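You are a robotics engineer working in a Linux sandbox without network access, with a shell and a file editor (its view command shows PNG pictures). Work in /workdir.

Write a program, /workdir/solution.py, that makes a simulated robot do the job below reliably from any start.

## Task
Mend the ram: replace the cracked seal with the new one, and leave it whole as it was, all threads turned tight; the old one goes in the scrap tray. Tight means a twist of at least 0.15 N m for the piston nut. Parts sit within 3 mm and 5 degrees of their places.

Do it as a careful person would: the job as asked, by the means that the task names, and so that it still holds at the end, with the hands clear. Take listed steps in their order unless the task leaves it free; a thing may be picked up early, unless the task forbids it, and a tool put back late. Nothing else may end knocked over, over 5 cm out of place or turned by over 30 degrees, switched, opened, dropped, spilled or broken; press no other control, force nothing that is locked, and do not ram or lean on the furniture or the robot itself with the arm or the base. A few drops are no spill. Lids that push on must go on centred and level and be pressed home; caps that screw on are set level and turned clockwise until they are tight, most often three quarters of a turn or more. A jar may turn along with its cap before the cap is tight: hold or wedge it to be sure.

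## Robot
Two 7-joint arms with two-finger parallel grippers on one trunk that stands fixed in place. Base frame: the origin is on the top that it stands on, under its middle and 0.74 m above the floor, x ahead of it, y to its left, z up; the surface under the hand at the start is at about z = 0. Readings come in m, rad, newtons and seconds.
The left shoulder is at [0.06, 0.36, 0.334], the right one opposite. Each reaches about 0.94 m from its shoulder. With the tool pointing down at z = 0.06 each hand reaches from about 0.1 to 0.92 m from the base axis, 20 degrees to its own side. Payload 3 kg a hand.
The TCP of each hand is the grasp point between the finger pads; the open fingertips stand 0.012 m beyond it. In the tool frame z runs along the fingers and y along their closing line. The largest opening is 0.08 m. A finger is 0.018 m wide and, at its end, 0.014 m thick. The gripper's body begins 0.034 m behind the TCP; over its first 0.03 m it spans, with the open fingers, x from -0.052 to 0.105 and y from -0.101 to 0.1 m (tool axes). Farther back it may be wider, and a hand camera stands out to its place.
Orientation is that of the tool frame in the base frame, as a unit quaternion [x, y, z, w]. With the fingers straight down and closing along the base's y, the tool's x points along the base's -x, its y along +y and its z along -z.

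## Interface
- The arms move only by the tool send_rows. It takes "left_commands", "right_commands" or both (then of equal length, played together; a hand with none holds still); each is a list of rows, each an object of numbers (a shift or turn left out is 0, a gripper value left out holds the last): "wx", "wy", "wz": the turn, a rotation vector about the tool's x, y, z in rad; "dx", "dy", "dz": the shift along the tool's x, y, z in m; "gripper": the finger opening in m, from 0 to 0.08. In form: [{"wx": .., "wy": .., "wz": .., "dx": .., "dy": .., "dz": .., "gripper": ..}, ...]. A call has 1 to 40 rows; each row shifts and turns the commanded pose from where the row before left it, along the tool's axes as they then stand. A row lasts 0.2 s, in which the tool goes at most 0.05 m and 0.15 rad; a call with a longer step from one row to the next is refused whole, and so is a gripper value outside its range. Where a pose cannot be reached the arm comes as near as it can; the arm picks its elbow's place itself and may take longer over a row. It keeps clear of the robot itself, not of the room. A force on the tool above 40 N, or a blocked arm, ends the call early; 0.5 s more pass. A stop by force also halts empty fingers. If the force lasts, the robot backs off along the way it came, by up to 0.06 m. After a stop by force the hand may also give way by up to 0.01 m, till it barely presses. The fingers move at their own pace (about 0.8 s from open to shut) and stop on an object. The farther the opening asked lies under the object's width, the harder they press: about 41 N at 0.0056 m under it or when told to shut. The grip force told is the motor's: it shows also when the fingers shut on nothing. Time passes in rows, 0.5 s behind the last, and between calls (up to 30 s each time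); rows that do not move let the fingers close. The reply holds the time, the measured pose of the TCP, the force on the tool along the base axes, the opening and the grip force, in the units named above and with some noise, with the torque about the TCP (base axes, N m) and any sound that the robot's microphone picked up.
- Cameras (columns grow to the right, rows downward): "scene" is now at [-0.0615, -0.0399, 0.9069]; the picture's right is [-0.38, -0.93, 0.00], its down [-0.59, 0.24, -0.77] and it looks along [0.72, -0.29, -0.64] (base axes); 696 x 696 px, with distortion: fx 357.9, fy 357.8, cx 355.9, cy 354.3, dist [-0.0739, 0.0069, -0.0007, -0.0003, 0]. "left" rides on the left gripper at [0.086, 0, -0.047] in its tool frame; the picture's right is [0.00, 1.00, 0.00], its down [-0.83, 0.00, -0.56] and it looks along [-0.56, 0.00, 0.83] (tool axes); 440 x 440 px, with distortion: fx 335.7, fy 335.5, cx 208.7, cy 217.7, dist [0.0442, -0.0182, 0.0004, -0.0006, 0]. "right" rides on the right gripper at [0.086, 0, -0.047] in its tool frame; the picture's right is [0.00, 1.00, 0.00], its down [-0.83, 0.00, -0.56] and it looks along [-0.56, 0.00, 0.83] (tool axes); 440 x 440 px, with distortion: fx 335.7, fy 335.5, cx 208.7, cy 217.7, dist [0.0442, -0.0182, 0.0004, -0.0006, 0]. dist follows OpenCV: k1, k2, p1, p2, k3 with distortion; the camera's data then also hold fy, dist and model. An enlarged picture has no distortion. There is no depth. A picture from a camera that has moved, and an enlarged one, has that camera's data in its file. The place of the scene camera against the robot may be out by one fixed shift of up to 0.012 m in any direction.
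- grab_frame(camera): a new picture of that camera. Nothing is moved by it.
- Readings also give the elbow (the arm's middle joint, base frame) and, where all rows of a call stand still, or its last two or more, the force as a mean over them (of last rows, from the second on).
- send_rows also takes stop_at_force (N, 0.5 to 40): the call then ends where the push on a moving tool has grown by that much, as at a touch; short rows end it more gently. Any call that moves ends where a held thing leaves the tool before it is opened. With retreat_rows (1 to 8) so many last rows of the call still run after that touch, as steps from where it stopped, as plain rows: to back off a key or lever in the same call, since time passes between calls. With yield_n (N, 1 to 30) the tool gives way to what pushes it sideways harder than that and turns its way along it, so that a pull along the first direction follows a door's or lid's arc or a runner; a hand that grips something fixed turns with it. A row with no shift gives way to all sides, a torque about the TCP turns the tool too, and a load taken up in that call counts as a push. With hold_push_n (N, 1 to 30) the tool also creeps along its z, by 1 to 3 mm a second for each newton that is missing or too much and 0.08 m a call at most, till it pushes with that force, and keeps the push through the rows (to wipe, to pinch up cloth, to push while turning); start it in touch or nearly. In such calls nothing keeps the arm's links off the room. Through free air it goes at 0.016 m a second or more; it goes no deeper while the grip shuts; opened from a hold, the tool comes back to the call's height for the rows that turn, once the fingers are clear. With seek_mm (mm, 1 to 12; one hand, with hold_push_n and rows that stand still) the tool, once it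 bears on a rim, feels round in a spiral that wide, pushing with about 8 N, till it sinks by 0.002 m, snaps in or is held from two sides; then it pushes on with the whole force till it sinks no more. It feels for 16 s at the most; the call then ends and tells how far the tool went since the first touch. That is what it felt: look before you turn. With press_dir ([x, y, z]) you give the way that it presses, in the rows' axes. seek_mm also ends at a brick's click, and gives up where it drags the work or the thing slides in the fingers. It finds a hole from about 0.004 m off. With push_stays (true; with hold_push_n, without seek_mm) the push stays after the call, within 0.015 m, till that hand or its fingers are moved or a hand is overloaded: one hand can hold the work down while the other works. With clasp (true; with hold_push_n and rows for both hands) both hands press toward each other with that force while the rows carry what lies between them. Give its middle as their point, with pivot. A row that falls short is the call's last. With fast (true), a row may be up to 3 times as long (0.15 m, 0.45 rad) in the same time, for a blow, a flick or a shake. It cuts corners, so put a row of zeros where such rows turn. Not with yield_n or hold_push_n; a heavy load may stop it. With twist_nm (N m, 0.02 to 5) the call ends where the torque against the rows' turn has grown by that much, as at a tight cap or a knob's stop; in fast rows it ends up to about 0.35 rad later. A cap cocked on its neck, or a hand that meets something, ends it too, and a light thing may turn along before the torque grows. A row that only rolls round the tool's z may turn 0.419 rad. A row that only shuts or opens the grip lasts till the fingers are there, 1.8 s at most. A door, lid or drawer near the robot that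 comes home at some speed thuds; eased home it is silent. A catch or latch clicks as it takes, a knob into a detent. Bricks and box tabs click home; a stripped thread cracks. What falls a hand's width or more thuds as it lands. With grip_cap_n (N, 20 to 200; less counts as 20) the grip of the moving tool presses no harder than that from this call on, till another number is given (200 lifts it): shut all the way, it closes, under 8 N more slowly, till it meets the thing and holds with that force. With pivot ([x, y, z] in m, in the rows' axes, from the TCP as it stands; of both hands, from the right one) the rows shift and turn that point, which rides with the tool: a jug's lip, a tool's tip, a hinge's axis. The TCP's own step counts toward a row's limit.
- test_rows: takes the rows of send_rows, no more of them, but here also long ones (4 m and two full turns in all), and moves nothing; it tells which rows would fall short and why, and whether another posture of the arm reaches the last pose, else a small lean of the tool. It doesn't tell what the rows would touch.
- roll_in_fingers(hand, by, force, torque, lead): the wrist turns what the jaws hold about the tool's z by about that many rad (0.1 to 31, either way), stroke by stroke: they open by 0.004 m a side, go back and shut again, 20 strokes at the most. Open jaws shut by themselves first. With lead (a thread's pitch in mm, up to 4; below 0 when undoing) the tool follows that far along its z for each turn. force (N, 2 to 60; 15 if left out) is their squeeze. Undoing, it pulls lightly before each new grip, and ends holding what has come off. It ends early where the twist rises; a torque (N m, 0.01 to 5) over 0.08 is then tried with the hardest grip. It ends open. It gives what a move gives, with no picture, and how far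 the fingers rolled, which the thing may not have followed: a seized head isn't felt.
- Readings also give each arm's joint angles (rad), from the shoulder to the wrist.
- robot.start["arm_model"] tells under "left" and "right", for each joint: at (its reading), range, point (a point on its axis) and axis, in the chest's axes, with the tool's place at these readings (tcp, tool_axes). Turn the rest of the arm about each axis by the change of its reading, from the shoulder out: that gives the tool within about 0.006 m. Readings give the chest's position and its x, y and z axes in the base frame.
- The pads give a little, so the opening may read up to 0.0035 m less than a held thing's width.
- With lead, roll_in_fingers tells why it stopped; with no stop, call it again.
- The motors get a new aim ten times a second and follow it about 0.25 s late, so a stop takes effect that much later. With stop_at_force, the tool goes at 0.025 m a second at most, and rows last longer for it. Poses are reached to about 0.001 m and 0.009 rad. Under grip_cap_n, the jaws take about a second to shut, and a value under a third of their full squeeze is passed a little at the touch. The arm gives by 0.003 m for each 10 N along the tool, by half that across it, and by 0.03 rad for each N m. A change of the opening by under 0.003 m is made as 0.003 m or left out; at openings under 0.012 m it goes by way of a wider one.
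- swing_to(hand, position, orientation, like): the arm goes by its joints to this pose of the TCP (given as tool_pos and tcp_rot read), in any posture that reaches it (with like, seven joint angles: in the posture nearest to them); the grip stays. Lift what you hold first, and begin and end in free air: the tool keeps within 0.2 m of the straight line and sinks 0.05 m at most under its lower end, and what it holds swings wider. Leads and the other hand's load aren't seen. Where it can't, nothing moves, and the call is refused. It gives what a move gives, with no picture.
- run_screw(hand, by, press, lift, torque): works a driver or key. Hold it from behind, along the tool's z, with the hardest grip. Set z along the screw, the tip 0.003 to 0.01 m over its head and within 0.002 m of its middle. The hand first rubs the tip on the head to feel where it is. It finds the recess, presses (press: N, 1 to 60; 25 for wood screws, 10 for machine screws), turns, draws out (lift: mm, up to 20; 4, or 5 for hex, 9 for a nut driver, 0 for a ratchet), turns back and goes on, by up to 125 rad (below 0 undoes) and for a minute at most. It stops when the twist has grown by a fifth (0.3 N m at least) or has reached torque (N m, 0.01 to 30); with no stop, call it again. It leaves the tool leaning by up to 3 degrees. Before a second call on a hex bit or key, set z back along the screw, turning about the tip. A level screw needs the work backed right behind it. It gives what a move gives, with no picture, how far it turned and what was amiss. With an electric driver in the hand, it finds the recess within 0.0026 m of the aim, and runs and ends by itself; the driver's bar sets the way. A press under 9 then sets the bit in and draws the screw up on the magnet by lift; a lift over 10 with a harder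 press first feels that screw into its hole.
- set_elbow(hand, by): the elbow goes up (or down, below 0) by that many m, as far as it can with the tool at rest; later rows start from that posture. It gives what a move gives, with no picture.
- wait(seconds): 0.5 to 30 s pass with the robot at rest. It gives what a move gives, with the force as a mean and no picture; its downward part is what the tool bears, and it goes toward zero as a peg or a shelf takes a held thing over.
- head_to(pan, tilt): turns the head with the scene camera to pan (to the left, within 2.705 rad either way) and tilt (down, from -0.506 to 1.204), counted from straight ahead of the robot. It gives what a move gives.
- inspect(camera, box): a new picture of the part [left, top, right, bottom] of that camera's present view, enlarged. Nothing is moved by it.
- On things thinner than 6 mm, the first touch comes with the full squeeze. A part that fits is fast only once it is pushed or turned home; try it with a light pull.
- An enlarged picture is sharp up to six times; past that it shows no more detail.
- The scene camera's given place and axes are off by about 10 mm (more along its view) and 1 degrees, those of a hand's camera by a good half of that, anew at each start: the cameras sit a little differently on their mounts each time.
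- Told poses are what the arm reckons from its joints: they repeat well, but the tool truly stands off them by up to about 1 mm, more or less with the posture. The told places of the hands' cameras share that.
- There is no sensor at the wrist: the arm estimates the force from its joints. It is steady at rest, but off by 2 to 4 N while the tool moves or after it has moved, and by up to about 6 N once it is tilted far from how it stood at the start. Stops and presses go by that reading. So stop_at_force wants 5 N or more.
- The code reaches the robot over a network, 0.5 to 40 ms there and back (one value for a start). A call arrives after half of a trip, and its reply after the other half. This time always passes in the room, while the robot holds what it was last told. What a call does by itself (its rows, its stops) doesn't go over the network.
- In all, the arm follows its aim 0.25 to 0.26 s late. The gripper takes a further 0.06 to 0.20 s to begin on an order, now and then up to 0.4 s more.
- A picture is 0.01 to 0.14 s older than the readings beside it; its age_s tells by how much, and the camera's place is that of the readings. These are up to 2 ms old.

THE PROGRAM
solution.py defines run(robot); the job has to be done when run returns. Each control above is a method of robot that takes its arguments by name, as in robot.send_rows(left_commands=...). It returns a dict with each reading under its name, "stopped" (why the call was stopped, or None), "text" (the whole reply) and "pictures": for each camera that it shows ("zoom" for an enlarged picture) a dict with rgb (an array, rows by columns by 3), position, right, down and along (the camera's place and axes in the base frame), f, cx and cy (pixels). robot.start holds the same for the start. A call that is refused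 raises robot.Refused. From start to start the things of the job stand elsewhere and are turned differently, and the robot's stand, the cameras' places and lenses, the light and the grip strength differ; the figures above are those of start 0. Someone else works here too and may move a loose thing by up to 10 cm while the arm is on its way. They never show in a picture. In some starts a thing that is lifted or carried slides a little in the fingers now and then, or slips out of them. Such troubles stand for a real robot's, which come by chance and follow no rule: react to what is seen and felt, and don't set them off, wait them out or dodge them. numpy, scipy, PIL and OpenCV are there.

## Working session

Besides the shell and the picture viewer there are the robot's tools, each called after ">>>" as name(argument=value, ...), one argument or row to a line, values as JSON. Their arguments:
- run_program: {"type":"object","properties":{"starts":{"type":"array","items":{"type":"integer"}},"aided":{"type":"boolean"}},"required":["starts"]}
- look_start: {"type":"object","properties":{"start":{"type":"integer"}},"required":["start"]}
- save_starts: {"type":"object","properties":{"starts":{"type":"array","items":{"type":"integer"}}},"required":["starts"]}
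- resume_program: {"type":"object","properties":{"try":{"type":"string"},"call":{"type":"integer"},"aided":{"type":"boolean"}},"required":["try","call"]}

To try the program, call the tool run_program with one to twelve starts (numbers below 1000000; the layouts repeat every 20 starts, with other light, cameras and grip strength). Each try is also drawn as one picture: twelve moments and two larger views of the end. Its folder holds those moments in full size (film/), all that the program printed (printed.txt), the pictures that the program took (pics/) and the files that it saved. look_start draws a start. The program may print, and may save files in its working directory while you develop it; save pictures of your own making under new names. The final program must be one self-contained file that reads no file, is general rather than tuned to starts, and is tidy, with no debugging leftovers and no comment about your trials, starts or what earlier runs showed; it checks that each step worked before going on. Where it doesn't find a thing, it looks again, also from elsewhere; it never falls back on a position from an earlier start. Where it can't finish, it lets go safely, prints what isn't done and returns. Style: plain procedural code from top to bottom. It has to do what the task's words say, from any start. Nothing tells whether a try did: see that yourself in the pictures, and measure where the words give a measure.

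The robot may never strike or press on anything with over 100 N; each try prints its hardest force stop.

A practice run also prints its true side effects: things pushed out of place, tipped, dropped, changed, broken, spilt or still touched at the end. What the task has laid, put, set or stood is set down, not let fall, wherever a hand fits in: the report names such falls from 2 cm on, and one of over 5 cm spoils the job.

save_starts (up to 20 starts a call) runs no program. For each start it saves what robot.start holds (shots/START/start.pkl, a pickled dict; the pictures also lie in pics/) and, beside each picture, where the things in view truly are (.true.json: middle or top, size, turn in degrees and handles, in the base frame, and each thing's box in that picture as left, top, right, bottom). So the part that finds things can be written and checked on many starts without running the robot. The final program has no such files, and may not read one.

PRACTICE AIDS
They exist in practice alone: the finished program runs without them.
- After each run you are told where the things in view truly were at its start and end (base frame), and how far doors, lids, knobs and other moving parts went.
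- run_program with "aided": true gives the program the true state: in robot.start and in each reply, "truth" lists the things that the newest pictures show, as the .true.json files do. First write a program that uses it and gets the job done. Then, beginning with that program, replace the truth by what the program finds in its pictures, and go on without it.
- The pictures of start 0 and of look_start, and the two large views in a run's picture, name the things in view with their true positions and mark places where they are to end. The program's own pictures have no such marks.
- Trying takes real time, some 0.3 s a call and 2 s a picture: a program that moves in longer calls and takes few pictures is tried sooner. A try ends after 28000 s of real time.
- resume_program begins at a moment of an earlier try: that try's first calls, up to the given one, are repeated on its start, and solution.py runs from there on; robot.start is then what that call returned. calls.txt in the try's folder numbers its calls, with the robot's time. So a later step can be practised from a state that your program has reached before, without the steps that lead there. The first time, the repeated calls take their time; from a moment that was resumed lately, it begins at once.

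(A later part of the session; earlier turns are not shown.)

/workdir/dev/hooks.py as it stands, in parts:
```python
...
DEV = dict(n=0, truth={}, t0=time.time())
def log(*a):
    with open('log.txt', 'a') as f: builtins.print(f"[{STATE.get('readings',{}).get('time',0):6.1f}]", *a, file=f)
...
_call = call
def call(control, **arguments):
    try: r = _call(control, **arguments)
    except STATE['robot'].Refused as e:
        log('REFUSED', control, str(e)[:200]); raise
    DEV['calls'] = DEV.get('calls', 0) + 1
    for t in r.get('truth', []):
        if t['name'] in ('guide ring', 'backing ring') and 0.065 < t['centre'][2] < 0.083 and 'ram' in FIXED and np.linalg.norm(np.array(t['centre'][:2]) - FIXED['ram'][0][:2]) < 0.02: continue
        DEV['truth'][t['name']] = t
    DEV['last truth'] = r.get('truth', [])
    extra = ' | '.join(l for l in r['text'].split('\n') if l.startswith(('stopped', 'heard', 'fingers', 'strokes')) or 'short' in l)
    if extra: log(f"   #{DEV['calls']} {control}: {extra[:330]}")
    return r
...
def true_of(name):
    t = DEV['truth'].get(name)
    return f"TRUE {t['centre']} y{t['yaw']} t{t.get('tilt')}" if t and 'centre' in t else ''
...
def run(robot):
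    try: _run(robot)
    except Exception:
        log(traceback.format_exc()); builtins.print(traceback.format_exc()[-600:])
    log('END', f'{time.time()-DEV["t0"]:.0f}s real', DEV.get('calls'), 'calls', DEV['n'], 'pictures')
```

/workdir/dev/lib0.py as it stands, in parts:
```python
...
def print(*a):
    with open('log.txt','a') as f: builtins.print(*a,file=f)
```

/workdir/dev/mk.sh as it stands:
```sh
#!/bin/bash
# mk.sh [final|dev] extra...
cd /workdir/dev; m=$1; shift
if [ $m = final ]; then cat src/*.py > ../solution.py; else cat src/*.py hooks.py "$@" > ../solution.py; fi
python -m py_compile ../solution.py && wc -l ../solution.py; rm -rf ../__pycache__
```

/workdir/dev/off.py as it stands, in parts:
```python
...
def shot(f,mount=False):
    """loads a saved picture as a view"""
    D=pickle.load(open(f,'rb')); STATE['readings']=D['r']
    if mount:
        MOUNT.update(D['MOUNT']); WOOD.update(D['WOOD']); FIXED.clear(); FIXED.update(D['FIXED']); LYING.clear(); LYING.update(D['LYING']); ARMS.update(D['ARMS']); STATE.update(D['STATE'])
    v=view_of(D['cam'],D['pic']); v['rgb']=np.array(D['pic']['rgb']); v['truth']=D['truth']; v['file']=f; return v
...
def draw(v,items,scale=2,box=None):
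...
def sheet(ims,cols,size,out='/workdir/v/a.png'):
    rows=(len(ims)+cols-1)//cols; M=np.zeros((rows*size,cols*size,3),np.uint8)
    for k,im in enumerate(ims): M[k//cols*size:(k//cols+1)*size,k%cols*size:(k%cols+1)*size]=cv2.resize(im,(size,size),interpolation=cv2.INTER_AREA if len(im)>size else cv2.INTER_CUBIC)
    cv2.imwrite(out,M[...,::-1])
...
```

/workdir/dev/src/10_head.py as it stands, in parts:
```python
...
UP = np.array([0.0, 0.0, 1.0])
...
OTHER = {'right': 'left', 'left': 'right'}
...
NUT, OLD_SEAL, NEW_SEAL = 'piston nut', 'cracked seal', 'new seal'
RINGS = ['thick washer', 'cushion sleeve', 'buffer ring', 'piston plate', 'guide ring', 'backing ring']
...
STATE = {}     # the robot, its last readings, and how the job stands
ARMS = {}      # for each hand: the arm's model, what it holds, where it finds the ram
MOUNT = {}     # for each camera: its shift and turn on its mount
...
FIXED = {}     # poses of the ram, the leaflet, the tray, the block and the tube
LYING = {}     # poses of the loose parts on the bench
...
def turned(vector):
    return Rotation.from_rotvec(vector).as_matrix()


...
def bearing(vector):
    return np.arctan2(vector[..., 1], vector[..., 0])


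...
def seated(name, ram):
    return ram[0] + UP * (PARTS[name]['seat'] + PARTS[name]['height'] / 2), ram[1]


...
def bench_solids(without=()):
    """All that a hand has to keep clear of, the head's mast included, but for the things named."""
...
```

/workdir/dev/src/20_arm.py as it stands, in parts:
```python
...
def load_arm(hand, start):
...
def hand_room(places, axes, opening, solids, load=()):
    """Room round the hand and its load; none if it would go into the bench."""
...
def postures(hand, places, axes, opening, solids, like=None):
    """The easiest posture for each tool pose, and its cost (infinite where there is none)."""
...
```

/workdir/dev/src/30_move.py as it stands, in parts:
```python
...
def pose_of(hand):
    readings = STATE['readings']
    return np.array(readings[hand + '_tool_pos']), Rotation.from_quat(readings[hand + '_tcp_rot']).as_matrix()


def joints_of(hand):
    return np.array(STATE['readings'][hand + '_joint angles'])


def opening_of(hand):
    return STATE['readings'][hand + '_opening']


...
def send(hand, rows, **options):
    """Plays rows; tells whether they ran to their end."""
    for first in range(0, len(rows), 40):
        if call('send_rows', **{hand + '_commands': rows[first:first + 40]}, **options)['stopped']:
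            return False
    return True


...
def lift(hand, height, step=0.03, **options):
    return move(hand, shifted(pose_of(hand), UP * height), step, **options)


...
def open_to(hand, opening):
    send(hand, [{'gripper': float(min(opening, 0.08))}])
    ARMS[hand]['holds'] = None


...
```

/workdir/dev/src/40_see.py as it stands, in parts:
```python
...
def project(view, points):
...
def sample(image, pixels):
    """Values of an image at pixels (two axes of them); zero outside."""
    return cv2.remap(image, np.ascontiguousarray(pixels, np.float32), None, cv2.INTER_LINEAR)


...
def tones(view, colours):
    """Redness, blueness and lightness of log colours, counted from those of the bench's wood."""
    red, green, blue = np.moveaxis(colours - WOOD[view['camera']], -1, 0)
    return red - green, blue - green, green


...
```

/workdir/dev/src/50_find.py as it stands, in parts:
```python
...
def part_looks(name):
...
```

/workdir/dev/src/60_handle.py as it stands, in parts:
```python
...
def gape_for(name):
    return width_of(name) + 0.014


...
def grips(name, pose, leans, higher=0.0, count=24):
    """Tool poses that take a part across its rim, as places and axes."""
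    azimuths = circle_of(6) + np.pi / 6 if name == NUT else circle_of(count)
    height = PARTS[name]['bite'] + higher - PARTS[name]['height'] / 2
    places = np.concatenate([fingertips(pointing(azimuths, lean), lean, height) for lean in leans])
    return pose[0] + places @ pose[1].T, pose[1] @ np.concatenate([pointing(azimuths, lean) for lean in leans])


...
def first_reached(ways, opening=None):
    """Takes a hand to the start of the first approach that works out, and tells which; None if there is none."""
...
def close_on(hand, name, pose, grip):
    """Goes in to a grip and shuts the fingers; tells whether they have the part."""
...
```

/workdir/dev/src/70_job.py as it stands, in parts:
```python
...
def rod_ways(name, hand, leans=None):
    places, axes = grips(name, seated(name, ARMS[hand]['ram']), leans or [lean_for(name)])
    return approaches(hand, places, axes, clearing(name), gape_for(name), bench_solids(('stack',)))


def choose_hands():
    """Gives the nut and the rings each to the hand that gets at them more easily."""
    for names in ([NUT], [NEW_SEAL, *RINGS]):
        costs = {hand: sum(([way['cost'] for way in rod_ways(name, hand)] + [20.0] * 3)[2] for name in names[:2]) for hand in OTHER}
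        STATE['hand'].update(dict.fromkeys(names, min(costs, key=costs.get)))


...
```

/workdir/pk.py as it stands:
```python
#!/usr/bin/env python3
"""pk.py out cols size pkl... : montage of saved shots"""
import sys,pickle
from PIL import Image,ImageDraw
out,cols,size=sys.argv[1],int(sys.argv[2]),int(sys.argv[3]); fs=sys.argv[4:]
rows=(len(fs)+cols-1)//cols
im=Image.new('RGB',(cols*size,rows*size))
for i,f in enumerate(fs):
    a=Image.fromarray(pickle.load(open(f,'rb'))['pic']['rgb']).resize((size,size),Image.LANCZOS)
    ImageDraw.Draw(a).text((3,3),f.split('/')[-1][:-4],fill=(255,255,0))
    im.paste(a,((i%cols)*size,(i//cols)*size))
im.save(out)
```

```bash
cd /workdir && python - <<'E'
s=open('dev/hooks.py').read()
s=s.replace("""def call(control, **arguments):
    try: r""","""class TimeUp(Exception): pass
def call(control, **arguments):
    if time.time() - DEV['t0'] > DEV.get('limit', 3600): raise TimeUp()
    try: r""")
s=s.replace("""    if extra: log(""","""    if control == 'roll_in_fingers':
        h = arguments['hand']; extra += f" p{pose_of(h)[0]} q7 {joints_of(h)[6]:.2f} op{opening_of(h)} " + true_of(NUT)
    if extra: log(""")
s=s.replace("""DEV['n'], 'pictures')""","""DEV['n'], 'pictures', f'{time.process_time():.0f}s cpu', __import__('resource').getrusage(0).ru_maxrss // 1024, 'MB')""")
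open('dev/hooks.py','w').write(s)
E
cat > dev/x_nut.py <<'E'

def from_truth(robot, i=None):
    STATE.update({'robot': robot, 'readings': robot.start, 'on rod': [NUT, *RINGS, OLD_SEAL], 'hand': {}})
    MOUNT.update({camera: np.zeros(6) for camera in ('scene', *OTHER)})
    for hand in OTHER: load_arm(hand, robot.start)
    d = {t['name']: t for t in robot.start['truth']}
    P = lambda t: (np.array(t.get('centre', t.get('top'))) * [1, 1, 0], turned(UP * np.radians(t['yaw'])))
    FIXED['ram'] = P(d['piston nut']); FIXED['tray'] = P(d['ram scrap']); c, R = P(d['leaflet']); FIXED['leaflet'] = (c - R @ [0, 0.0965, 0], R)
    for h in OTHER: ARMS[h]['ram'] = FIXED['ram']
def st(hand, tag):
    r = call('wait', seconds=0.5); p, R = pose_of(hand)
    log(tag, f"az{np.degrees(bearing(R[:,0])):.1f} p{p} op{opening_of(hand)} g{r[hand+'_grasp_force']} F{r[hand+'_contact_force']} T{r[hand+'_wrist_torque']}", true_of(NUT))
def run(robot):
  try:
    from_truth(robot); choose_hands(); hand = STATE['hand'][NUT]
    way = first_reached(rod_ways(NUT, hand), gape_for(NUT)); st(hand, 'over'); log(close_on(hand, NUT, seated(NUT, FIXED['ram']), way['pose'])); st(hand, 'grip')
    for k in range(8): send(hand, [{'wz': -0.04}]); st(hand, 'undo')
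    send(hand, [{'wz': -0.1}] * 3); st(hand, 'loose')
    for tw in (0.2, 0.3):
        send(hand, [{'wz': 0.03}] * 35, twist_nm=tw); st(hand, f'twist {tw}')
        open_to(hand, 0.03); st(hand, 'open'); send(hand, [{'gripper': 0.0}]); st(hand, 'shut')
        send(hand, [{'wz': 0.02}] * 15, twist_nm=tw); st(hand, f'again {tw}')
        send(hand, [{'wz': -0.05}] * 14); st(hand, 'loose')
    send(hand, [{'wz': 0.1}] * 3); st(hand, 'near')
    for k in range(18): send(hand, [{'wz': 0.04}]); st(hand, 'do')
    open_to(hand, 0.03); st(hand, 'open'); lift(hand, 0.04)
  except Exception: log(traceback.format_exc())
E
dev/mk.sh dev x_nut.py
```

```text
1806 ../solution.py
```

>>> run_program(
  starts=[1,2],
  aided=true,
)

```text
start 1: the program ran to its end; ended at 104 s after 92 calls; force stops 0; side effects: none; picture: runs/020_start1/film.png
truly, at the start (base frame, m): guide ring middle [0.29, -0.2, 0.072], turned -90.0 degrees; new seal middle [0.349, -0.018, 0.013], turned 162.0 degrees; guide ring middle [0.29, -0.2, 0.102], turned -90.0 degrees; piston plate middle [0.29, -0.2, 0.112], turned -90.0 degrees; buffer ring middle [0.29, -0.2, 0.121], turned -90.0 degrees; thick washer middle [0.29, -0.2, 0.148], turned -90.0 degrees; piston nut middle [0.29, -0.2, 0.157], turned -90.0 degrees; cracked seal middle [0.29, -0.2, 0.087], turned -90.0 degrees; ram scrap top [0.345, -0.538, 0.004], turned -103.0 degrees; leaflet middle [0.605, -0.112, 0.133], turned -81.0 degrees; seal block middle [0.295, -0.016, 0.008], turned -76.0 degrees; scrap tray middle [0.345, -0.538, 0.016], turned -103.0 degrees
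truly, at the end (base frame, m): new seal middle [0.349, -0.018, 0.013], turned 162.0 degrees; piston plate middle [0.29, -0.2, 0.111], turned -92.0 degrees; cracked seal middle [0.29, -0.2, 0.087], turned -91.0 degrees; ram scrap top [0.345, -0.538, 0.004], turned -103.0 degrees; seal block middle [0.295, -0.016, 0.008], turned -76.0 degrees; leaflet middle [0.605, -0.112, 0.133], turned -81.0 degrees; scrap tray middle [0.345, -0.538, 0.016], turned -103.0 degrees

start 2: the program ran to its end; ended at 109 s after 92 calls; force stops 0; side effects: none; picture: runs/020_start2/film.png
truly, at the start (base frame, m): guide ring middle [0.29, 0.0, 0.072], turned -90.0 degrees; new seal middle [0.294, 0.126, 0.005], turned 64.0 degrees; backing ring middle [0.29, 0.0, 0.095], turned -90.0 degrees; guide ring middle [0.29, 0.0, 0.102], turned -90.0 degrees; piston plate middle [0.29, 0.0, 0.112], turned -90.0 degrees; buffer ring middle [0.29, 0.0, 0.121], turned -90.0 degrees; cushion sleeve middle [0.29, 0.0, 0.135], turned -90.0 degrees; thick washer middle [0.29, 0.0, 0.148], turned -90.0 degrees; piston nut middle [0.29, 0.0, 0.157], turned -90.0 degrees; cracked seal middle [0.29, 0.0, 0.087], turned -90.0 degrees; ram scrap top [0.282, -0.245, 0.004], turned -78.0 degrees; leaflet middle [0.615, 0.118, 0.133], turned -88.0 degrees
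truly, at the end (base frame, m): piston body middle [0.29, 0.0, 0.083], turned -91.0 degrees; guide ring middle [0.29, 0.0, 0.072], turned -91.0 degrees; backing ring middle [0.29, 0.0, 0.079], turned -91.0 degrees; new seal middle [0.294, 0.126, 0.005], turned 64.0 degrees; backing ring middle [0.29, 0.0, 0.095], turned -91.0 degrees; guide ring middle [0.29, 0.0, 0.102], turned -91.0 degrees; piston plate middle [0.29, 0.0, 0.111], turned -92.0 degrees; buffer ring middle [0.29, 0.0, 0.121], turned -93.0 degrees; cushion sleeve middle [0.29, 0.0, 0.135], turned -96.0 degrees; thick washer middle [0.29, 0.0, 0.148], turned -99.0 degrees; piston nut middle [0.29, 0.0, 0.157], turned -112.0 degrees; cracked seal middle [0.29, 0.0, 0.087], turned -91.0 degrees; ram scrap top [0.282, -0.245, 0.004], turned -78.0 degrees; scrap tray middle [0.282, -0.245, 0.016], turned -78.0 degrees; seal block middle [0.321, 0.25, 0.008], turned -66.0 degrees; leaflet middle [0.615, 0.118, 0.133], turned -88.0 degrees
```

```bash
cd /workdir && for s in 1 2; do grep -v 'swing\|first_reached\|close_on' runs/020_start$s/log.txt | sed -e 's/; the commanded.*//; s/TRUE \[[^]]*\]//; s/p\[[^]]*\]//; s/  */ /g; s/^\[[^]]*\]//' | cut -c1-130; echo; done
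```

```text
 over az179.9 op0.0325 g0.1 F[-1.3, 0.9, 0.2] T[-0.27, -0.12, 0.0] y-90.0 t0
 True
 grip az179.9 op0.0182 g43.6 F[-1.0, -0.4, 0.7] T[-0.2, -0.29, 0.14] y-90.0 t0
 undo az-177.9 op0.0182 g44.2 F[-0.8, 0.1, 1.0] T[-0.23, -0.29, 0.09] y-88.0 t0
 undo az-175.5 op0.0182 g44.4 F[-0.9, -0.6, -0.2] T[-0.11, -0.31, 0.0] y-85.0 t0
 undo az-173.0 op0.0182 g44.1 F[-0.7, 0.8, -0.2] T[-0.15, -0.13, 0.12] y-83.0 t0
 undo az-171.1 op0.0182 g44.2 F[-1.0, 1.3, 0.7] T[-0.25, -0.2, 0.04] y-81.0 t0
 undo az-168.6 op0.0182 g44.3 F[-1.1, 1.0, -0.6] T[-0.29, -0.38, 0.01] y-79.0 t0
 undo az-166.1 op0.0182 g43.6 F[-1.3, 0.6, -0.5] T[-0.24, -0.45, 0.05] y-76.0 t0
 undo az-164.1 op0.0182 g43.9 F[-1.7, 1.4, 1.3] T[-0.29, -0.49, -0.04] y-74.0 t0
 undo az-161.5 op0.0182 g43.8 F[-0.4, 0.7, 0.4] T[-0.23, -0.26, 0.02] y-72.0 t0
 loose az-144.3 op0.0182 g43.9 F[-1.3, 0.8, -0.4] T[-0.23, -0.3, 0.22] y-54.0 t0
 #32 send_rows: stopped in row 27 (left hand): the torque grew by the amount asked
 twist 0.2 az171.7 op0.0182 g43.9 F[0.0, 1.7, 2.5] T[-0.07, -0.06, 0.03] y-98.0 t0
 open az171.7 op0.0302 g0.1 F[-0.2, 0.5, 1.1] T[-0.3, -0.15, 0.09] y-98.0 t0
 shut az171.7 op0.0182 g44.1 F[-0.4, 1.0, 1.1] T[-0.34, -0.17, 0.09] y-98.0 t0
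 #38 send_rows: stopped in row 2 (left hand): the torque grew by the amount asked
 again 0.2 az171.3 op0.0182 g44.1 F[-0.9, 1.5, 2.2] T[-0.08, -0.11, 0.04] y-99.0 t0
 loose az-148.3 op0.0182 g44.4 F[-1.8, 1.1, 0.1] T[-0.22, -0.42, -0.02] y-58.0 t0
 #42 send_rows: stopped in row 26 (left hand): the torque grew by the amount asked
 twist 0.3 az168.9 op0.0182 g44.6 F[-0.8, -0.3, 0.3] T[-0.06, -0.19, -0.14] y-101.0 t0
 open az168.9 op0.0302 g0.1 F[-1.1, 0.9, 0.3] T[-0.18, -0.28, -0.08] y-101.0 t0
 shut az169.0 op0.0182 g44.0 F[-1.2, 1.7, 0.7] T[-0.45, -0.22, -0.05] y-101.0 t0
 #48 send_rows: stopped in row 3 (left hand): the torque grew by the amount asked
 again 0.3 az168.4 op0.0182 g43.7 F[-1.4, 1.4, 0.9] T[-0.24, -0.38, -0.21] y-101.0 t0
 loose az-151.5 op0.0182 g44.3 F[0.3, 0.5, 0.1] T[-0.19, -0.23, 0.08] y-62.0 t0
 near az-168.5 op0.0182 g43.0 F[-1.2, -0.3, 0.2] T[-0.19, -0.22, -0.03] y-79.0 t0
 do az-170.8 op0.0182 g43.7 F[0.4, 0.0, -0.2] T[-0.13, -0.1, 0.14] y-81.0 t0
 do az-173.1 op0.0182 g43.9 F[-0.5, -0.4, -1.0] T[0.0, -0.11, 0.08] y-83.0 t0
 do az-175.5 op0.0182 g44.0 F[-1.6, 1.9, -0.7] T[-0.28, -0.19, 0.14] y-85.0 t0
 do az-177.6 op0.0182 g44.3 F[0.1, 1.7, -0.2] T[-0.27, -0.12, 0.13] y-88.0 t0
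 do az180.0 op0.0182 g44.4 F[-0.4, 0.4, -0.5] T[-0.2, -0.25, -0.01] y-90.0 t0
 do az177.7 op0.0182 g44.0 F[-1.0, 0.8, -0.2] T[-0.19, -0.26, 0.06] y-92.0 t0
 do az175.6 op0.0182 g44.2 F[-1.1, 1.1, -1.6] T[-0.26, -0.22, 0.05] y-94.0 t0
 do az173.3 op0.0182 g44.3 F[-0.6, 0.2, -0.3] T[-0.26, -0.13, 0.05] y-97.0 t0
 do az171.1 op0.0182 g44.5 F[-0.3, -1.3, -0.3] T[-0.35, -0.24, 0.04] y-99.0 t0
 do az168.9 op0.0182 g44.2 F[-1.6, 2.3, 2.4] T[-0.1, -0.2, 0.19] y-101.0 t0
 do az166.4 op0.0182 g43.8 F[0.3, -1.6, 0.0] T[-0.43, -0.16, 0.19] y-103.0 t0
 do az164.1 op0.0182 g44.1 F[-2.5, 2.4, 0.7] T[-0.14, -0.55, 0.16] y-105.0 t0
 do az162.1 op0.0185 g44.3 F[-0.9, 0.1, -0.6] T[-0.24, -0.12, 0.07] y-107.0 t0
 do az159.8 op0.0185 g43.4 F[-1.8, 0.0, -0.4] T[-0.13, -0.49, 0.18] y-109.0 t0
 do az157.7 op0.0185 g43.9 F[-0.2, 0.7, -0.3] T[-0.43, 0.01, 0.19] y-110.0 t0
 do az155.4 op0.0185 g44.1 F[-0.1, 0.3, -0.1] T[-0.45, 0.01, 0.39] y-112.0 t0
 do az153.2 op0.0185 g44.4 F[-0.9, 0.1, -0.4] T[-0.12, -0.35, 0.28] y-114.0 t0
 do az150.8 op0.0188 g43.8 F[0.5, 0.1, 0.4] T[-0.37, 0.08, 0.32] y-115.0 t0
 open az150.3 op0.0297 g0.1 F[-1.2, 0.7, 0.8] T[-0.24, -0.2, -0.01] y-115.0 t0

 over az-120.2 op0.033 g0.1 F[-1.4, 0.9, 0.5] T[-0.02, -0.29, 0.06] y-90.0 t0
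 True
 grip az-120.1 op0.0184 g40.8 F[0.9, 0.1, -1.1] T[-0.14, -0.21, -0.11] y-90.0 t0
 undo az-117.7 op0.0184 g40.6 F[-1.4, 0.9, 0.1] T[-0.1, -0.27, -0.14] y-88.0 t0
 undo az-115.3 op0.0184 g40.8 F[-1.6, 1.5, -0.5] T[-0.28, -0.28, -0.11] y-85.0 t0
 undo az-113.1 op0.0184 g41.3 F[-0.2, 1.4, 0.7] T[-0.19, -0.1, -0.08] y-83.0 t0
 undo az-111.0 op0.0184 g41.6 F[-0.9, 1.0, 1.3] T[-0.18, -0.32, -0.05] y-81.0 t0
 undo az-108.7 op0.0184 g40.9 F[-1.2, 1.2, 0.4] T[-0.2, -0.32, 0.04] y-79.0 t0
 undo az-106.1 op0.0184 g40.7 F[-1.0, 0.8, 0.0] T[-0.12, -0.26, 0.1] y-76.0 t0
 undo az-104.1 op0.0184 g40.9 F[-1.1, 1.9, -0.1] T[-0.26, -0.2, 0.05] y-74.0 t0
 undo az-101.4 op0.0184 g41.1 F[-2.2, 1.3, 1.2] T[-0.18, -0.45, 0.02] y-71.0 t0
 loose az-84.5 op0.0184 g41.5 F[-0.2, 0.3, 0.4] T[-0.13, -0.14, 0.02] y-54.0 t0
 #32 send_rows: stopped in row 16 (right hand): the torque grew by the amount asked
 twist 0.2 az-110.7 op0.0184 g40.8 F[0.5, 1.6, 2.2] T[-0.3, -0.1, 0.07] y-81.0 t0
 open az-110.7 op0.0303 g0.2 F[0.3, 1.5, 2.0] T[-0.29, -0.14, 0.1] y-81.0 t0
 shut az-110.7 op0.0184 g41.6 F[0.5, 1.3, 2.0] T[-0.26, -0.14, 0.11] y-81.0 t0
 #38 send_rows: stopped in row 11 (right hand): the torque grew by the amount asked
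 again 0.2 az-122.5 op0.0184 g41.3 F[-1.1, -0.5, 1.3] T[0.03, -0.33, 0.08] y-92.0 t0
 loose az-82.5 op0.0184 g41.2 F[-0.8, 1.7, -0.1] T[-0.14, -0.21, -0.02] y-52.0 t0
 #42 send_rows: stopped in row 28 (right hand): the torque grew by the amount asked
 twist 0.3 az-127.5 op0.0184 g40.5 F[0.3, 2.0, 0.3] T[-0.2, -0.04, -0.08] y-97.0 t0
 open az-127.5 op0.0303 g0.0 F[0.4, 2.1, 0.2] T[-0.21, -0.04, 0.03] y-97.0 t0
 shut az-127.5 op0.0184 g41.1 F[0.6, 2.0, 0.5] T[-0.2, 0.0, 0.02] y-97.0 t0
 #48 send_rows: stopped in row 3 (right hand): the torque grew by the amount asked
 again 0.3 az-128.0 op0.0184 g41.0 F[0.0, 1.9, -0.6] T[-0.21, -0.1, -0.12] y-98.0 t0
 loose az-88.1 op0.0184 g40.9 F[-0.4, 1.2, 0.0] T[-0.26, -0.24, 0.05] y-58.0 t0
 near az-104.9 op0.0184 g40.5 F[-0.1, 1.4, 0.4] T[-0.14, -0.24, -0.05] y-75.0 t0
 do az-107.4 op0.0184 g41.2 F[-1.1, 1.2, 0.2] T[-0.16, -0.32, 0.0] y-77.0 t0
 do az-109.4 op0.0184 g40.7 F[-1.3, 1.0, -0.7] T[-0.13, -0.36, 0.13] y-79.0 t0
 do az-111.8 op0.0184 g40.5 F[-2.0, 0.1, 1.1] T[-0.08, -0.43, 0.11] y-82.0 t0
 do az-114.3 op0.0184 g41.1 F[-0.3, 1.6, 1.0] T[-0.23, -0.26, 0.18] y-84.0 t0
 do az-116.2 op0.0184 g40.9 F[-1.0, 2.2, 0.1] T[-0.3, -0.3, 0.13] y-86.0 t0
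 do az-118.7 op0.0184 g41.0 F[-1.0, 0.2, 0.5] T[-0.08, -0.33, 0.23] y-89.0 t0
 do az-121.0 op0.0184 g41.3 F[-0.4, 1.9, 0.8] T[-0.31, -0.17, 0.1] y-91.0 t0
 do az-123.2 op0.0184 g40.8 F[-0.7, 0.9, -0.6] T[-0.19, -0.2, 0.17] y-93.0 t0
 do az-125.4 op0.0184 g41.1 F[-0.5, 1.3, -0.6] T[-0.14, -0.15, 0.07] y-95.0 t0
 do az-127.8 op0.0184 g41.2 F[-0.8, 1.2, 0.4] T[-0.18, -0.23, 0.24] y-97.0 t0
 do az-129.9 op0.0184 g41.0 F[0.5, 1.2, 1.5] T[-0.17, -0.15, 0.31] y-99.0 t0
 do az-132.2 op0.0184 g40.8 F[-2.5, 1.2, 1.8] T[-0.16, -0.33, 0.2] y-101.0 t0
 do az-134.6 op0.0184 g41.1 F[-0.7, 1.0, 0.0] T[-0.28, -0.25, 0.11] y-104.0 t0
 do az-136.8 op0.0184 g41.6 F[0.0, 1.2, -0.6] T[-0.43, -0.21, 0.24] y-105.0 t0
 do az-138.9 op0.0184 g41.3 F[-0.3, 0.9, 1.2] T[-0.45, -0.22, 0.17] y-107.0 t0
 do az-141.1 op0.0184 g41.0 F[-0.6, 1.8, 0.1] T[-0.29, -0.17, 0.39] y-109.0 t0
 do az-143.3 op0.0185 g40.7 F[0.9, 1.4, 0.7] T[-0.15, 0.06, 0.31] y-111.0 t0
 do az-145.7 op0.0185 g40.7 F[-1.8, -0.2, 3.3] T[-0.46, -0.32, 0.37] y-112.0 t0
 open az-146.2 op0.0296 g0.0 F[-1.1, 2.2, 0.6] T[-0.38, -0.26, 0.05] y-112.0 t0
```

```bash
cd /workdir && cat > dev/t16.py <<'E'
exec(open('/workdir/dev/off.py').read())
ims=[]
def T(v,n):
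    c=[t for t in v['truth'] if t['name']==n]; 
    return np.array(max(c,key=lambda t:t['centre'][2])['centre']) if c else None
L=[('019_start0',39,OLD_SEAL),('019_start0',58,OLD_SEAL),('019_start0',64,OLD_SEAL),('019_start2',43,OLD_SEAL),('019_start2',45,OLD_SEAL),
   ('019_start2',47,NEW_SEAL),('019_start2',48,NEW_SEAL),('019_start7',53,NEW_SEAL),('019_start7',54,NEW_SEAL),('019_start2',75,'backing ring'),('019_start2',85,'backing ring'),('019_start7',50,NEW_SEAL)]
for r,n,name in L:
    v=shot(glob.glob(f'runs/{r}/s{n:03d}*')[0],True); p=T(v,name)
    pts=p+part_looks(name)[1][0][1]; c=sample(v['colours'],project(v,pts)[None])[0]; t=np.array(tones(v,c))
    print(r,n,name,'red',np.percentile(t[0],(15,50,85)),'blue',np.percentile(t[1],(15,50,85)),'light',np.percentile(t[2],(15,50,85)))
    ims.append(draw(v,[],3,(p,0.045)))
sheet(ims,4,330)
E
python dev/t16.py
```

```text
019_start0 39 cracked seal red [0.006 0.012 0.018] blue [-0.09  -0.079 -0.074] light [-0.255 -0.152 -0.126]
019_start0 58 cracked seal red [0.002 0.01  0.019] blue [-0.082 -0.071 -0.061] light [-0.14  -0.109 -0.058]
019_start0 64 cracked seal red [0.002 0.011 0.016] blue [-0.083 -0.069 -0.06 ] light [-0.044 -0.004  0.049]
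019_start2 43 cracked seal red [0.012 0.022 0.029] blue [-0.109 -0.099 -0.088] light [-0.143 -0.053 -0.016]
019_start2 45 cracked seal red [0.014 0.02  0.025] blue [-0.104 -0.092 -0.079] light [0.03  0.062 0.082]
019_start2 47 new seal red [-0.828 -0.696 -0.228] blue [0.341 0.834 0.893] light [-4.699 -0.65  -0.086]
019_start2 48 new seal red [-0.798 -0.73  -0.68 ] blue [0.84  0.863 0.89 ] light [-0.372 -0.31  -0.233]
019_start7 53 new seal red [-0.808 -0.775 -0.717] blue [0.865 0.894 0.907] light [-0.429 -0.298 -0.264]
019_start7 54 new seal red [-0.746 -0.724 -0.692] blue [0.85  0.863 0.882] light [-0.499 -0.333 -0.256]
019_start2 75 backing ring red [-0.234 -0.228 -0.226] blue [0.287 0.293 0.297] light [0.367 0.536 0.565]
019_start2 85 backing ring red [-0.233 -0.229 -0.224] blue [0.265 0.29  0.333] light [-3.592 -0.113  0.549]
019_start7 50 new seal red [-0.843 -0.81  -0.738] blue [0.868 0.884 0.906] light [-0.416 -0.353 -0.25 ]
```

View /workdir/v/a.png

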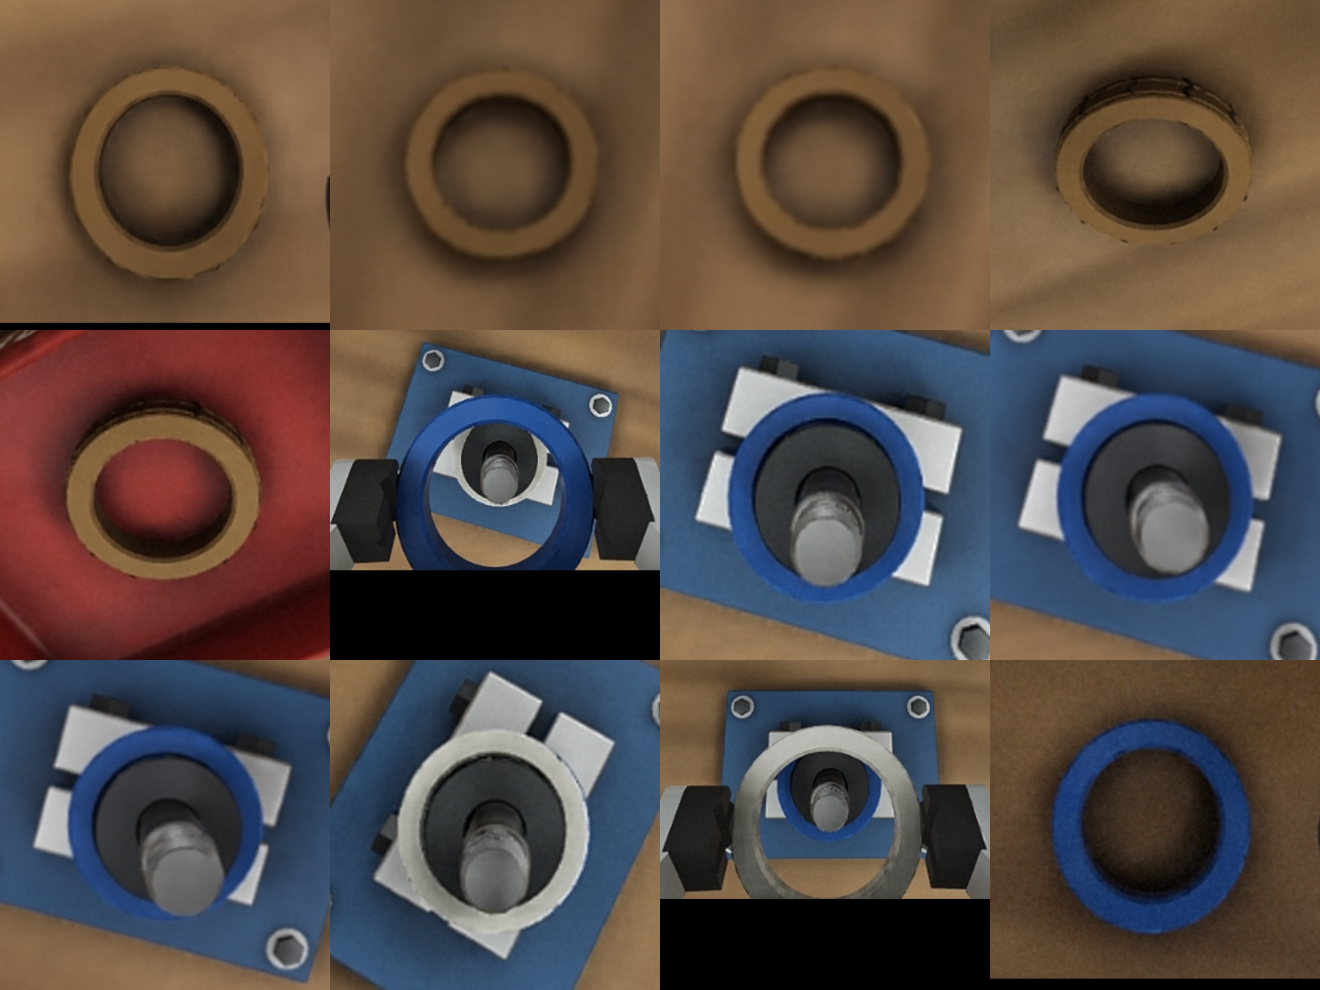

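```bash
cd /workdir && ls runs/019_start4/*.pkl | tail -3; python pk.py v/a.png 3 440 $(ls runs/019_start4/s0{20,21,22,23,24}*.pkl) runs/019_start4/s044*; cat > dev/t17.py <<'E'
exec(open('/workdir/dev/off.py').read())
v=shot(sorted(glob.glob('runs/019_start4/s0*.pkl'))[-1],True)
print({k:(p[0],round(float(np.degrees(bearing(p[1][:,0]))))) for k,p in FIXED.items()}, LYING[NEW_SEAL][0],LYING[NEW_SEAL][1][:,2])
print(ARMS['right']['low'],ARMS['right']['high'])
pose=LYING[NEW_SEAL]
leans=np.radians(np.arange(-24,61,12))
places,axes=grips(NEW_SEAL,pose,leans,0.001,24)
room=hand_room(places,axes,gape_for(NEW_SEAL),bench_solids((NEW_SEAL,))).reshape(len(leans),-1)
print((np.maximum(room,-0.009)*1000).round().astype(int))
for h in OTHER:
    j,c=postures(h,places,axes,gape_for(NEW_SEAL),bench_solids((NEW_SEAL,))); print(h); print(np.minimum(c,99).reshape(len(leans),-1).round().astype(int))
E
python dev/t17.py
```

```text
runs/019_start4/s042_pick.pkl
runs/019_start4/s043_over_tray.pkl
runs/019_start4/s044_set_down.pkl
{'ram': (array([ 0.276, -0.219,  0.   ]), 135), 'leaflet': (array([ 0.346, -0.078,  0.   ]), -56), 'tray': (array([ 0.391, -0.536,  0.   ]), 131), 'block': (array([ 0.096, -0.154,  0.   ]), -21), 'tube': (array([ 0.86 , -0.312,  0.   ]), 132)} [ 0.055 -0.138  0.018] [-0.428  0.188  0.884]
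[-2.862 -1.728 -2.862  0.105 -2.862 -0.576 -3.648] [2.862 1.728 2.862 3.037 2.862 3.124 2.077]
[[-9 -9 -9 -9 -9 -9 -9 -9 -9 -9 -9 -9 -9 -9 -9 -9 -9 -9 -9 14 15 11 -1 -9]
 [-9 -9 -9 -9 -9 -9 -9 -9 -9 -9 -9 -9 -9 -9 -9 -9 -9 -9 -9 14 13  4 -9 -9]
 [-9 -9 -9 -9 -9 -9 -9 -9 -9 -7 -9 -9 -9 -9 -9 -9 -9 -9 -9 -9 10 -7 -9 -9]
 [-9 -9 -9 -9 -9 -9 -9 -9 -8  3 -9 -9 -9 -9 -9 -9 -9 -9 -9 -9 -3 -9 -9 -9]
 [-9 -9 -9 -9 -9 -9 -9  6  7 11 -1 -9 -9 -9 -9 -9 -9 -9 -9 -9 -9 -9 -9 -9]
 [-9 -9 -9 -9 -9 -9 -9 15 14 11  7 -7 -9 -9 -9 -9 -9 -9 -9 -9 -9 -9 -9 -9]
 [-9 -9 -9 -9 -9 -9 -9 16 13 10  6 -3 -9 -9 -9 -9 -9 -9 -9 -9 -9 -9 -9 -9]
 [-9 -9 -9 -9 -9 -9 -9 16 13 10  6  5 -6 -9 -9 -9 -9 -9 -9 -9 -9 -9 -9 -9]]
right
[[99 99 99 99 99 99 99 99 99 99 99 99 99 99 99 99 99 99 99 99  3  3 99 99]
 [99 99 99 99 99 99 99 99 99 99 99 99 99 99 99 99 99 99 99  4  3  4 99 99]
 [99 99 99 99 99 99 99 99 99 99 99 99 99 99 99 99 99 99 99 99  4 99 99 99]
 [99 99 99 99 99 99 99 99 99  4 99 99 99 99 99 99 99 99 99 99 99 99 99 99]
 [99 99 99 99 99 99 99  3  3  3 99 99 99 99 99 99 99 99 99 99 99 99 99 99]
 [99 99 99 99 99 99 99  4  4  5  5 99 99 99 99 99 99 99 99 99 99 99 99 99]
 [99 99 99 99 99 99 99 99 99 99 99 99 99 99 99 99 99 99 99 99 99 99 99 99]
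 [99 99 99 99 99 99 99 99 99 99 99 99 99 99 99 99 99 99 99 99 99 99 99 99]]
left
[[99 99 99 99 99 99 99 99 99 99 99 99 99 99 99 99 99 99 99 99 99 99 99 99]
 [99 99 99 99 99 99 99 99 99 99 99 99 99 99 99 99 99 99 99 99 99 99 99 99]
 [99 99 99 99 99 99 99 99 99 99 99 99 99 99 99 99 99 99 99 99 99 99 99 99]
 [99 99 99 99 99 99 99 99 99 99 99 99 99 99 99 99 99 99 99 99 99 99 99 99]
 [99 99 99 99 99 99 99 99 99 99 99 99 99 99 99 99 99 99 99 99 99 99 99 99]
 [99 99 99 99 99 99 99 99 99 99 99 99 99 99 99 99 99 99 99 99 99 99 99 99]
 [99 99 99 99 99 99 99 99 99 99 99 99 99 99 99 99 99 99 99 99 99 99 99 99]
 [99 99 99 99 99 99 99 99 99 99 99 99 99 99 99 99 99 99 99 99 99 99 99 99]]
```

View /workdir/v/a.png

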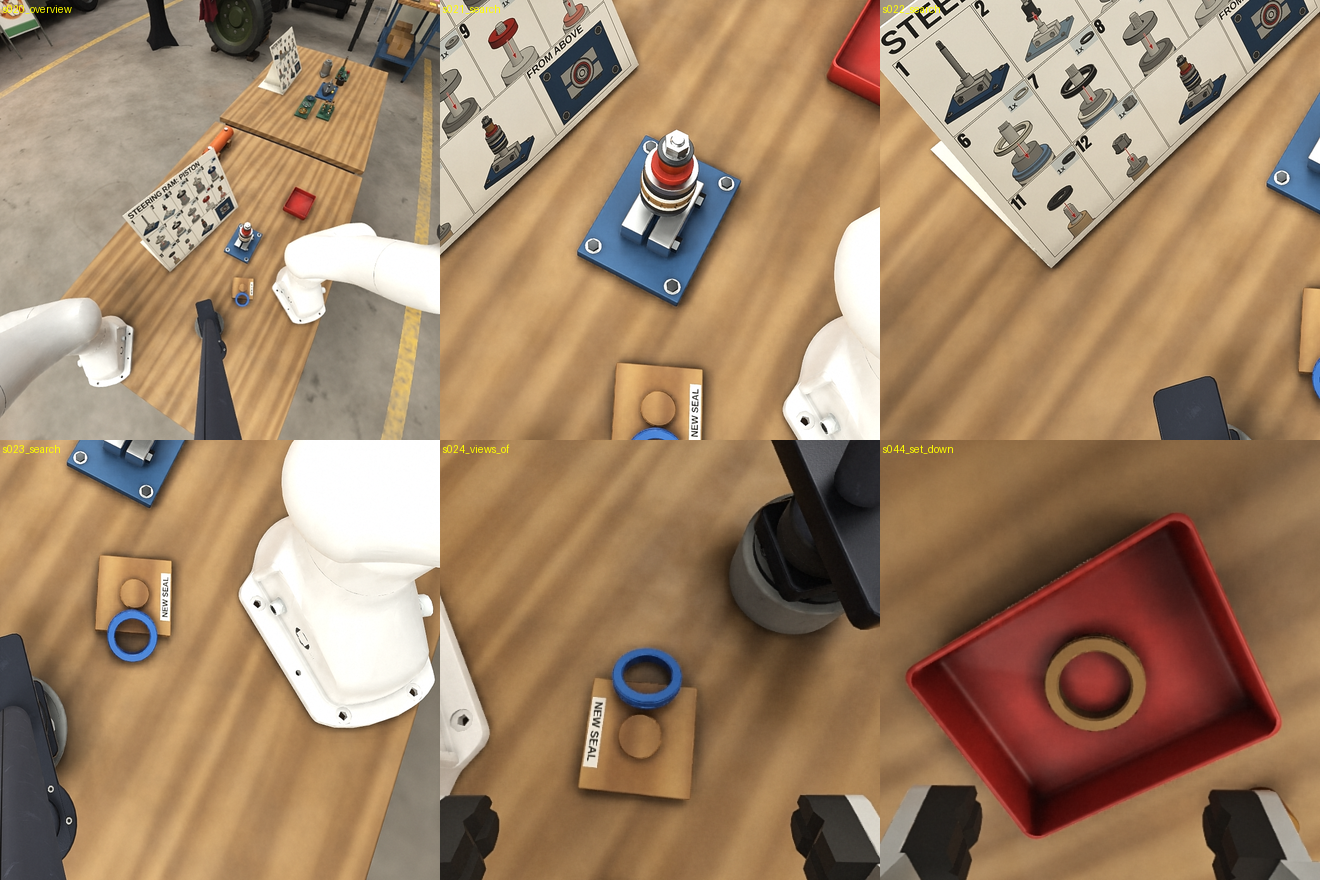

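```bash
cd /workdir && python - <<'E'
s=open('dev/x_nut.py').read()
s=s[:s.index('def st(')]
open('dev/x_truth.py','w').write(s)
open('dev/x_nut.py','w').write('''
def st(hand, tag):
    T = [call('wait', seconds=0.5)[hand+'_wrist_torque'][2] for _ in range(6)]; p, R = pose_of(hand)
    log(tag, f"az{np.degrees(bearing(R[:,0])):.1f} op{opening_of(hand)} g{STATE['readings'][hand+'_grasp_force']} T{np.mean(T):.2f}+-{np.std(T):.2f}", 'y', DEV['truth'][NUT]['yaw'], 'plate', DEV['truth']['piston plate']['yaw'])
def run(robot):
  try:
    from_truth(robot); choose_hands(); hand = STATE['hand'][NUT]
    way = first_reached(sorted(rod_ways(NUT, hand), key=lambda w: w['cost'] + abs(w['there'][6] + 0.8)), gape_for(NUT)); close_on(hand, NUT, seated(NUT, FIXED['ram']), way['pose']); st(hand, 'grip')
    send(hand, [{'wz': -0.1}] * 5); st(hand, 'loose'); n = opening_of(hand)
    for k in range(18):
        send(hand, [{'wz': 0.03}] * 3); st(hand, 'do')
        if opening_of(hand) > n + 0.0014: break
    open_to(hand, 0.03); st(hand, 'open'); lift(hand, 0.04)
  except Exception: log(traceback.format_exc())
''')
E
dev/mk.sh dev x_truth.py x_nut.py
```

```text
1802 ../solution.py
```

>>> run_program(
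  starts=[0,21,42],
  aided=true,
)

```text
start 0: the program ran to its end; ended at 134 s after 123 calls; force stops 0; side effects: none; picture: runs/021_start0/film.png
truly, at the start (base frame, m): piston body middle [0.55, -0.06, 0.083], turned 0.0 degrees; guide ring middle [0.55, -0.06, 0.072], turned 0.0 degrees; backing ring middle [0.55, -0.06, 0.079], turned 0.0 degrees; new seal middle [0.52, -0.183, 0.005], turned -76.0 degrees; backing ring middle [0.55, -0.06, 0.095], turned 0.0 degrees; guide ring middle [0.55, -0.06, 0.102], turned 0.0 degrees; piston plate middle [0.55, -0.06, 0.112], turned 0.0 degrees; buffer ring middle [0.55, -0.06, 0.121], turned 0.0 degrees; cushion sleeve middle [0.55, -0.06, 0.135], turned 0.0 degrees; thick washer middle [0.55, -0.06, 0.148], turned 0.0 degrees; piston nut middle [0.55, -0.06, 0.157], turned 0.0 degrees; cracked seal middle [0.55, -0.06, 0.087], turned 0.0 degrees; ram scrap top [0.828, -0.108, 0.004], turned 26.0 degrees; leaflet middle [0.569, 0.271, 0.133], turned 18.0 degrees
truly, at the end (base frame, m): piston body middle [0.55, -0.06, 0.083], turned -1.0 degrees; guide ring middle [0.55, -0.06, 0.072], turned -1.0 degrees; backing ring middle [0.55, -0.06, 0.079], turned -1.0 degrees; new seal middle [0.52, -0.183, 0.005], turned -76.0 degrees; backing ring middle [0.55, -0.06, 0.095], turned -1.0 degrees; guide ring middle [0.55, -0.06, 0.102], turned -1.0 degrees; piston plate middle [0.55, -0.06, 0.111], turned -2.0 degrees; buffer ring middle [0.55, -0.06, 0.121], turned -3.0 degrees; cushion sleeve middle [0.55, -0.06, 0.135], turned -6.0 degrees; thick washer middle [0.55, -0.06, 0.148], turned -8.0 degrees; piston nut middle [0.55, -0.06, 0.157], turned -27.0 degrees; cracked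 seal middle [0.55, -0.06, 0.087], turned -1.0 degrees; ram scrap top [0.828, -0.108, 0.004], turned 26.0 degrees; seal block middle [0.293, 0.023, 0.008], turned -35.0 degrees; scrap tray middle [0.828, -0.108, 0.016], turned 26.0 degrees; leaflet middle [0.569, 0.271, 0.133], turned 18.0 degrees

start 21: the program ran to its end; ended at 130 s after 123 calls; force stops 0; side effects: none; picture: runs/021_start21/film.png
truly, at the start (base frame, m): guide ring middle [0.29, -0.2, 0.072], turned -90.0 degrees; new seal middle [0.349, -0.018, 0.013], turned 162.0 degrees; backing ring middle [0.29, -0.2, 0.095], turned -90.0 degrees; guide ring middle [0.29, -0.2, 0.102], turned -90.0 degrees; piston plate middle [0.29, -0.2, 0.112], turned -90.0 degrees; buffer ring middle [0.29, -0.2, 0.121], turned -90.0 degrees; cushion sleeve middle [0.29, -0.2, 0.135], turned -90.0 degrees; thick washer middle [0.29, -0.2, 0.148], turned -90.0 degrees; piston nut middle [0.29, -0.2, 0.157], turned -90.0 degrees; cracked seal middle [0.29, -0.2, 0.087], turned -90.0 degrees; ram scrap top [0.345, -0.538, 0.004], turned -103.0 degrees; scrap tray middle [0.345, -0.538, 0.016], turned -103.0 degrees; leaflet middle [0.605, -0.112, 0.133], turned -81.0 degrees
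truly, at the end (base frame, m): guide ring middle [0.29, -0.2, 0.072], turned -91.0 degrees; new seal middle [0.349, -0.018, 0.013], turned 162.0 degrees; guide ring middle [0.29, -0.2, 0.102], turned -91.0 degrees; piston plate middle [0.29, -0.2, 0.111], turned -91.0 degrees; cracked seal middle [0.29, -0.2, 0.087], turned -91.0 degrees; ram scrap top [0.345, -0.538, 0.004], turned -103.0 degrees; seal block middle [0.295, -0.016, 0.008], turned -76.0 degrees; leaflet middle [0.605, -0.112, 0.133], turned -81.0 degrees; scrap tray middle [0.345, -0.538, 0.016], turned -103.0 degrees

start 42: the program ran to its end; ended at 124 s after 116 calls; force stops 0; side effects: none; picture: runs/021_start42/film.png
truly, at the start (base frame, m): new seal middle [0.294, 0.126, 0.005], turned 64.0 degrees; guide ring middle [0.29, 0.0, 0.102], turned -90.0 degrees; piston plate middle [0.29, 0.0, 0.112], turned -90.0 degrees; buffer ring middle [0.29, 0.0, 0.121], turned -90.0 degrees; thick washer middle [0.29, 0.0, 0.148], turned -90.0 degrees; piston nut middle [0.29, 0.0, 0.157], turned -90.0 degrees; cracked seal middle [0.29, 0.0, 0.087], turned -90.0 degrees; ram scrap top [0.282, -0.245, 0.004], turned -78.0 degrees; leaflet middle [0.615, 0.119, 0.133], turned -88.0 degrees; ram tube middle [0.66, -0.44, 0.049], turned 0.0 degrees
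truly, at the end (base frame, m): piston body middle [0.29, 0.0, 0.083], turned -91.0 degrees; guide ring middle [0.29, 0.0, 0.072], turned -91.0 degrees; backing ring middle [0.29, 0.0, 0.079], turned -91.0 degrees; new seal middle [0.294, 0.126, 0.005], turned 64.0 degrees; backing ring middle [0.29, 0.0, 0.095], turned -91.0 degrees; guide ring middle [0.29, 0.0, 0.102], turned -91.0 degrees; piston plate middle [0.29, 0.0, 0.111], turned -91.0 degrees; buffer ring middle [0.29, 0.0, 0.121], turned -92.0 degrees; cushion sleeve middle [0.29, 0.0, 0.135], turned -94.0 degrees; thick washer middle [0.29, 0.0, 0.148], turned -96.0 degrees; piston nut middle [0.29, 0.0, 0.157], turned -110.0 degrees; cracked seal middle [0.29, 0.0, 0.087], turned -91.0 degrees; ram scrap top [0.282, -0.245, 0.004], turned -78.0 degrees; scrap tray middle [0.282, -0.245, 0.016], turned -78.0 degrees; seal block middle [0.321, 0.25, 0.008], turned -66.0 degrees; leaflet middle [0.615, 0.119, 0.133], turned -88.0 degrees
```

```bash
cd /workdir && for f in runs/021_start*/log.txt; do grep -v 'swing\|first_reached\|close_on' $f | sed -e 's/; the commanded.*//; s/^\[[^]]*\]//' | cut -c1-130 > /tmp/$(basename $(dirname $f)).t; done; paste /tmp/021_start*.t | column -t -s$'\t' | cut -c1-220
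```

```text
bash: column: command not found
```

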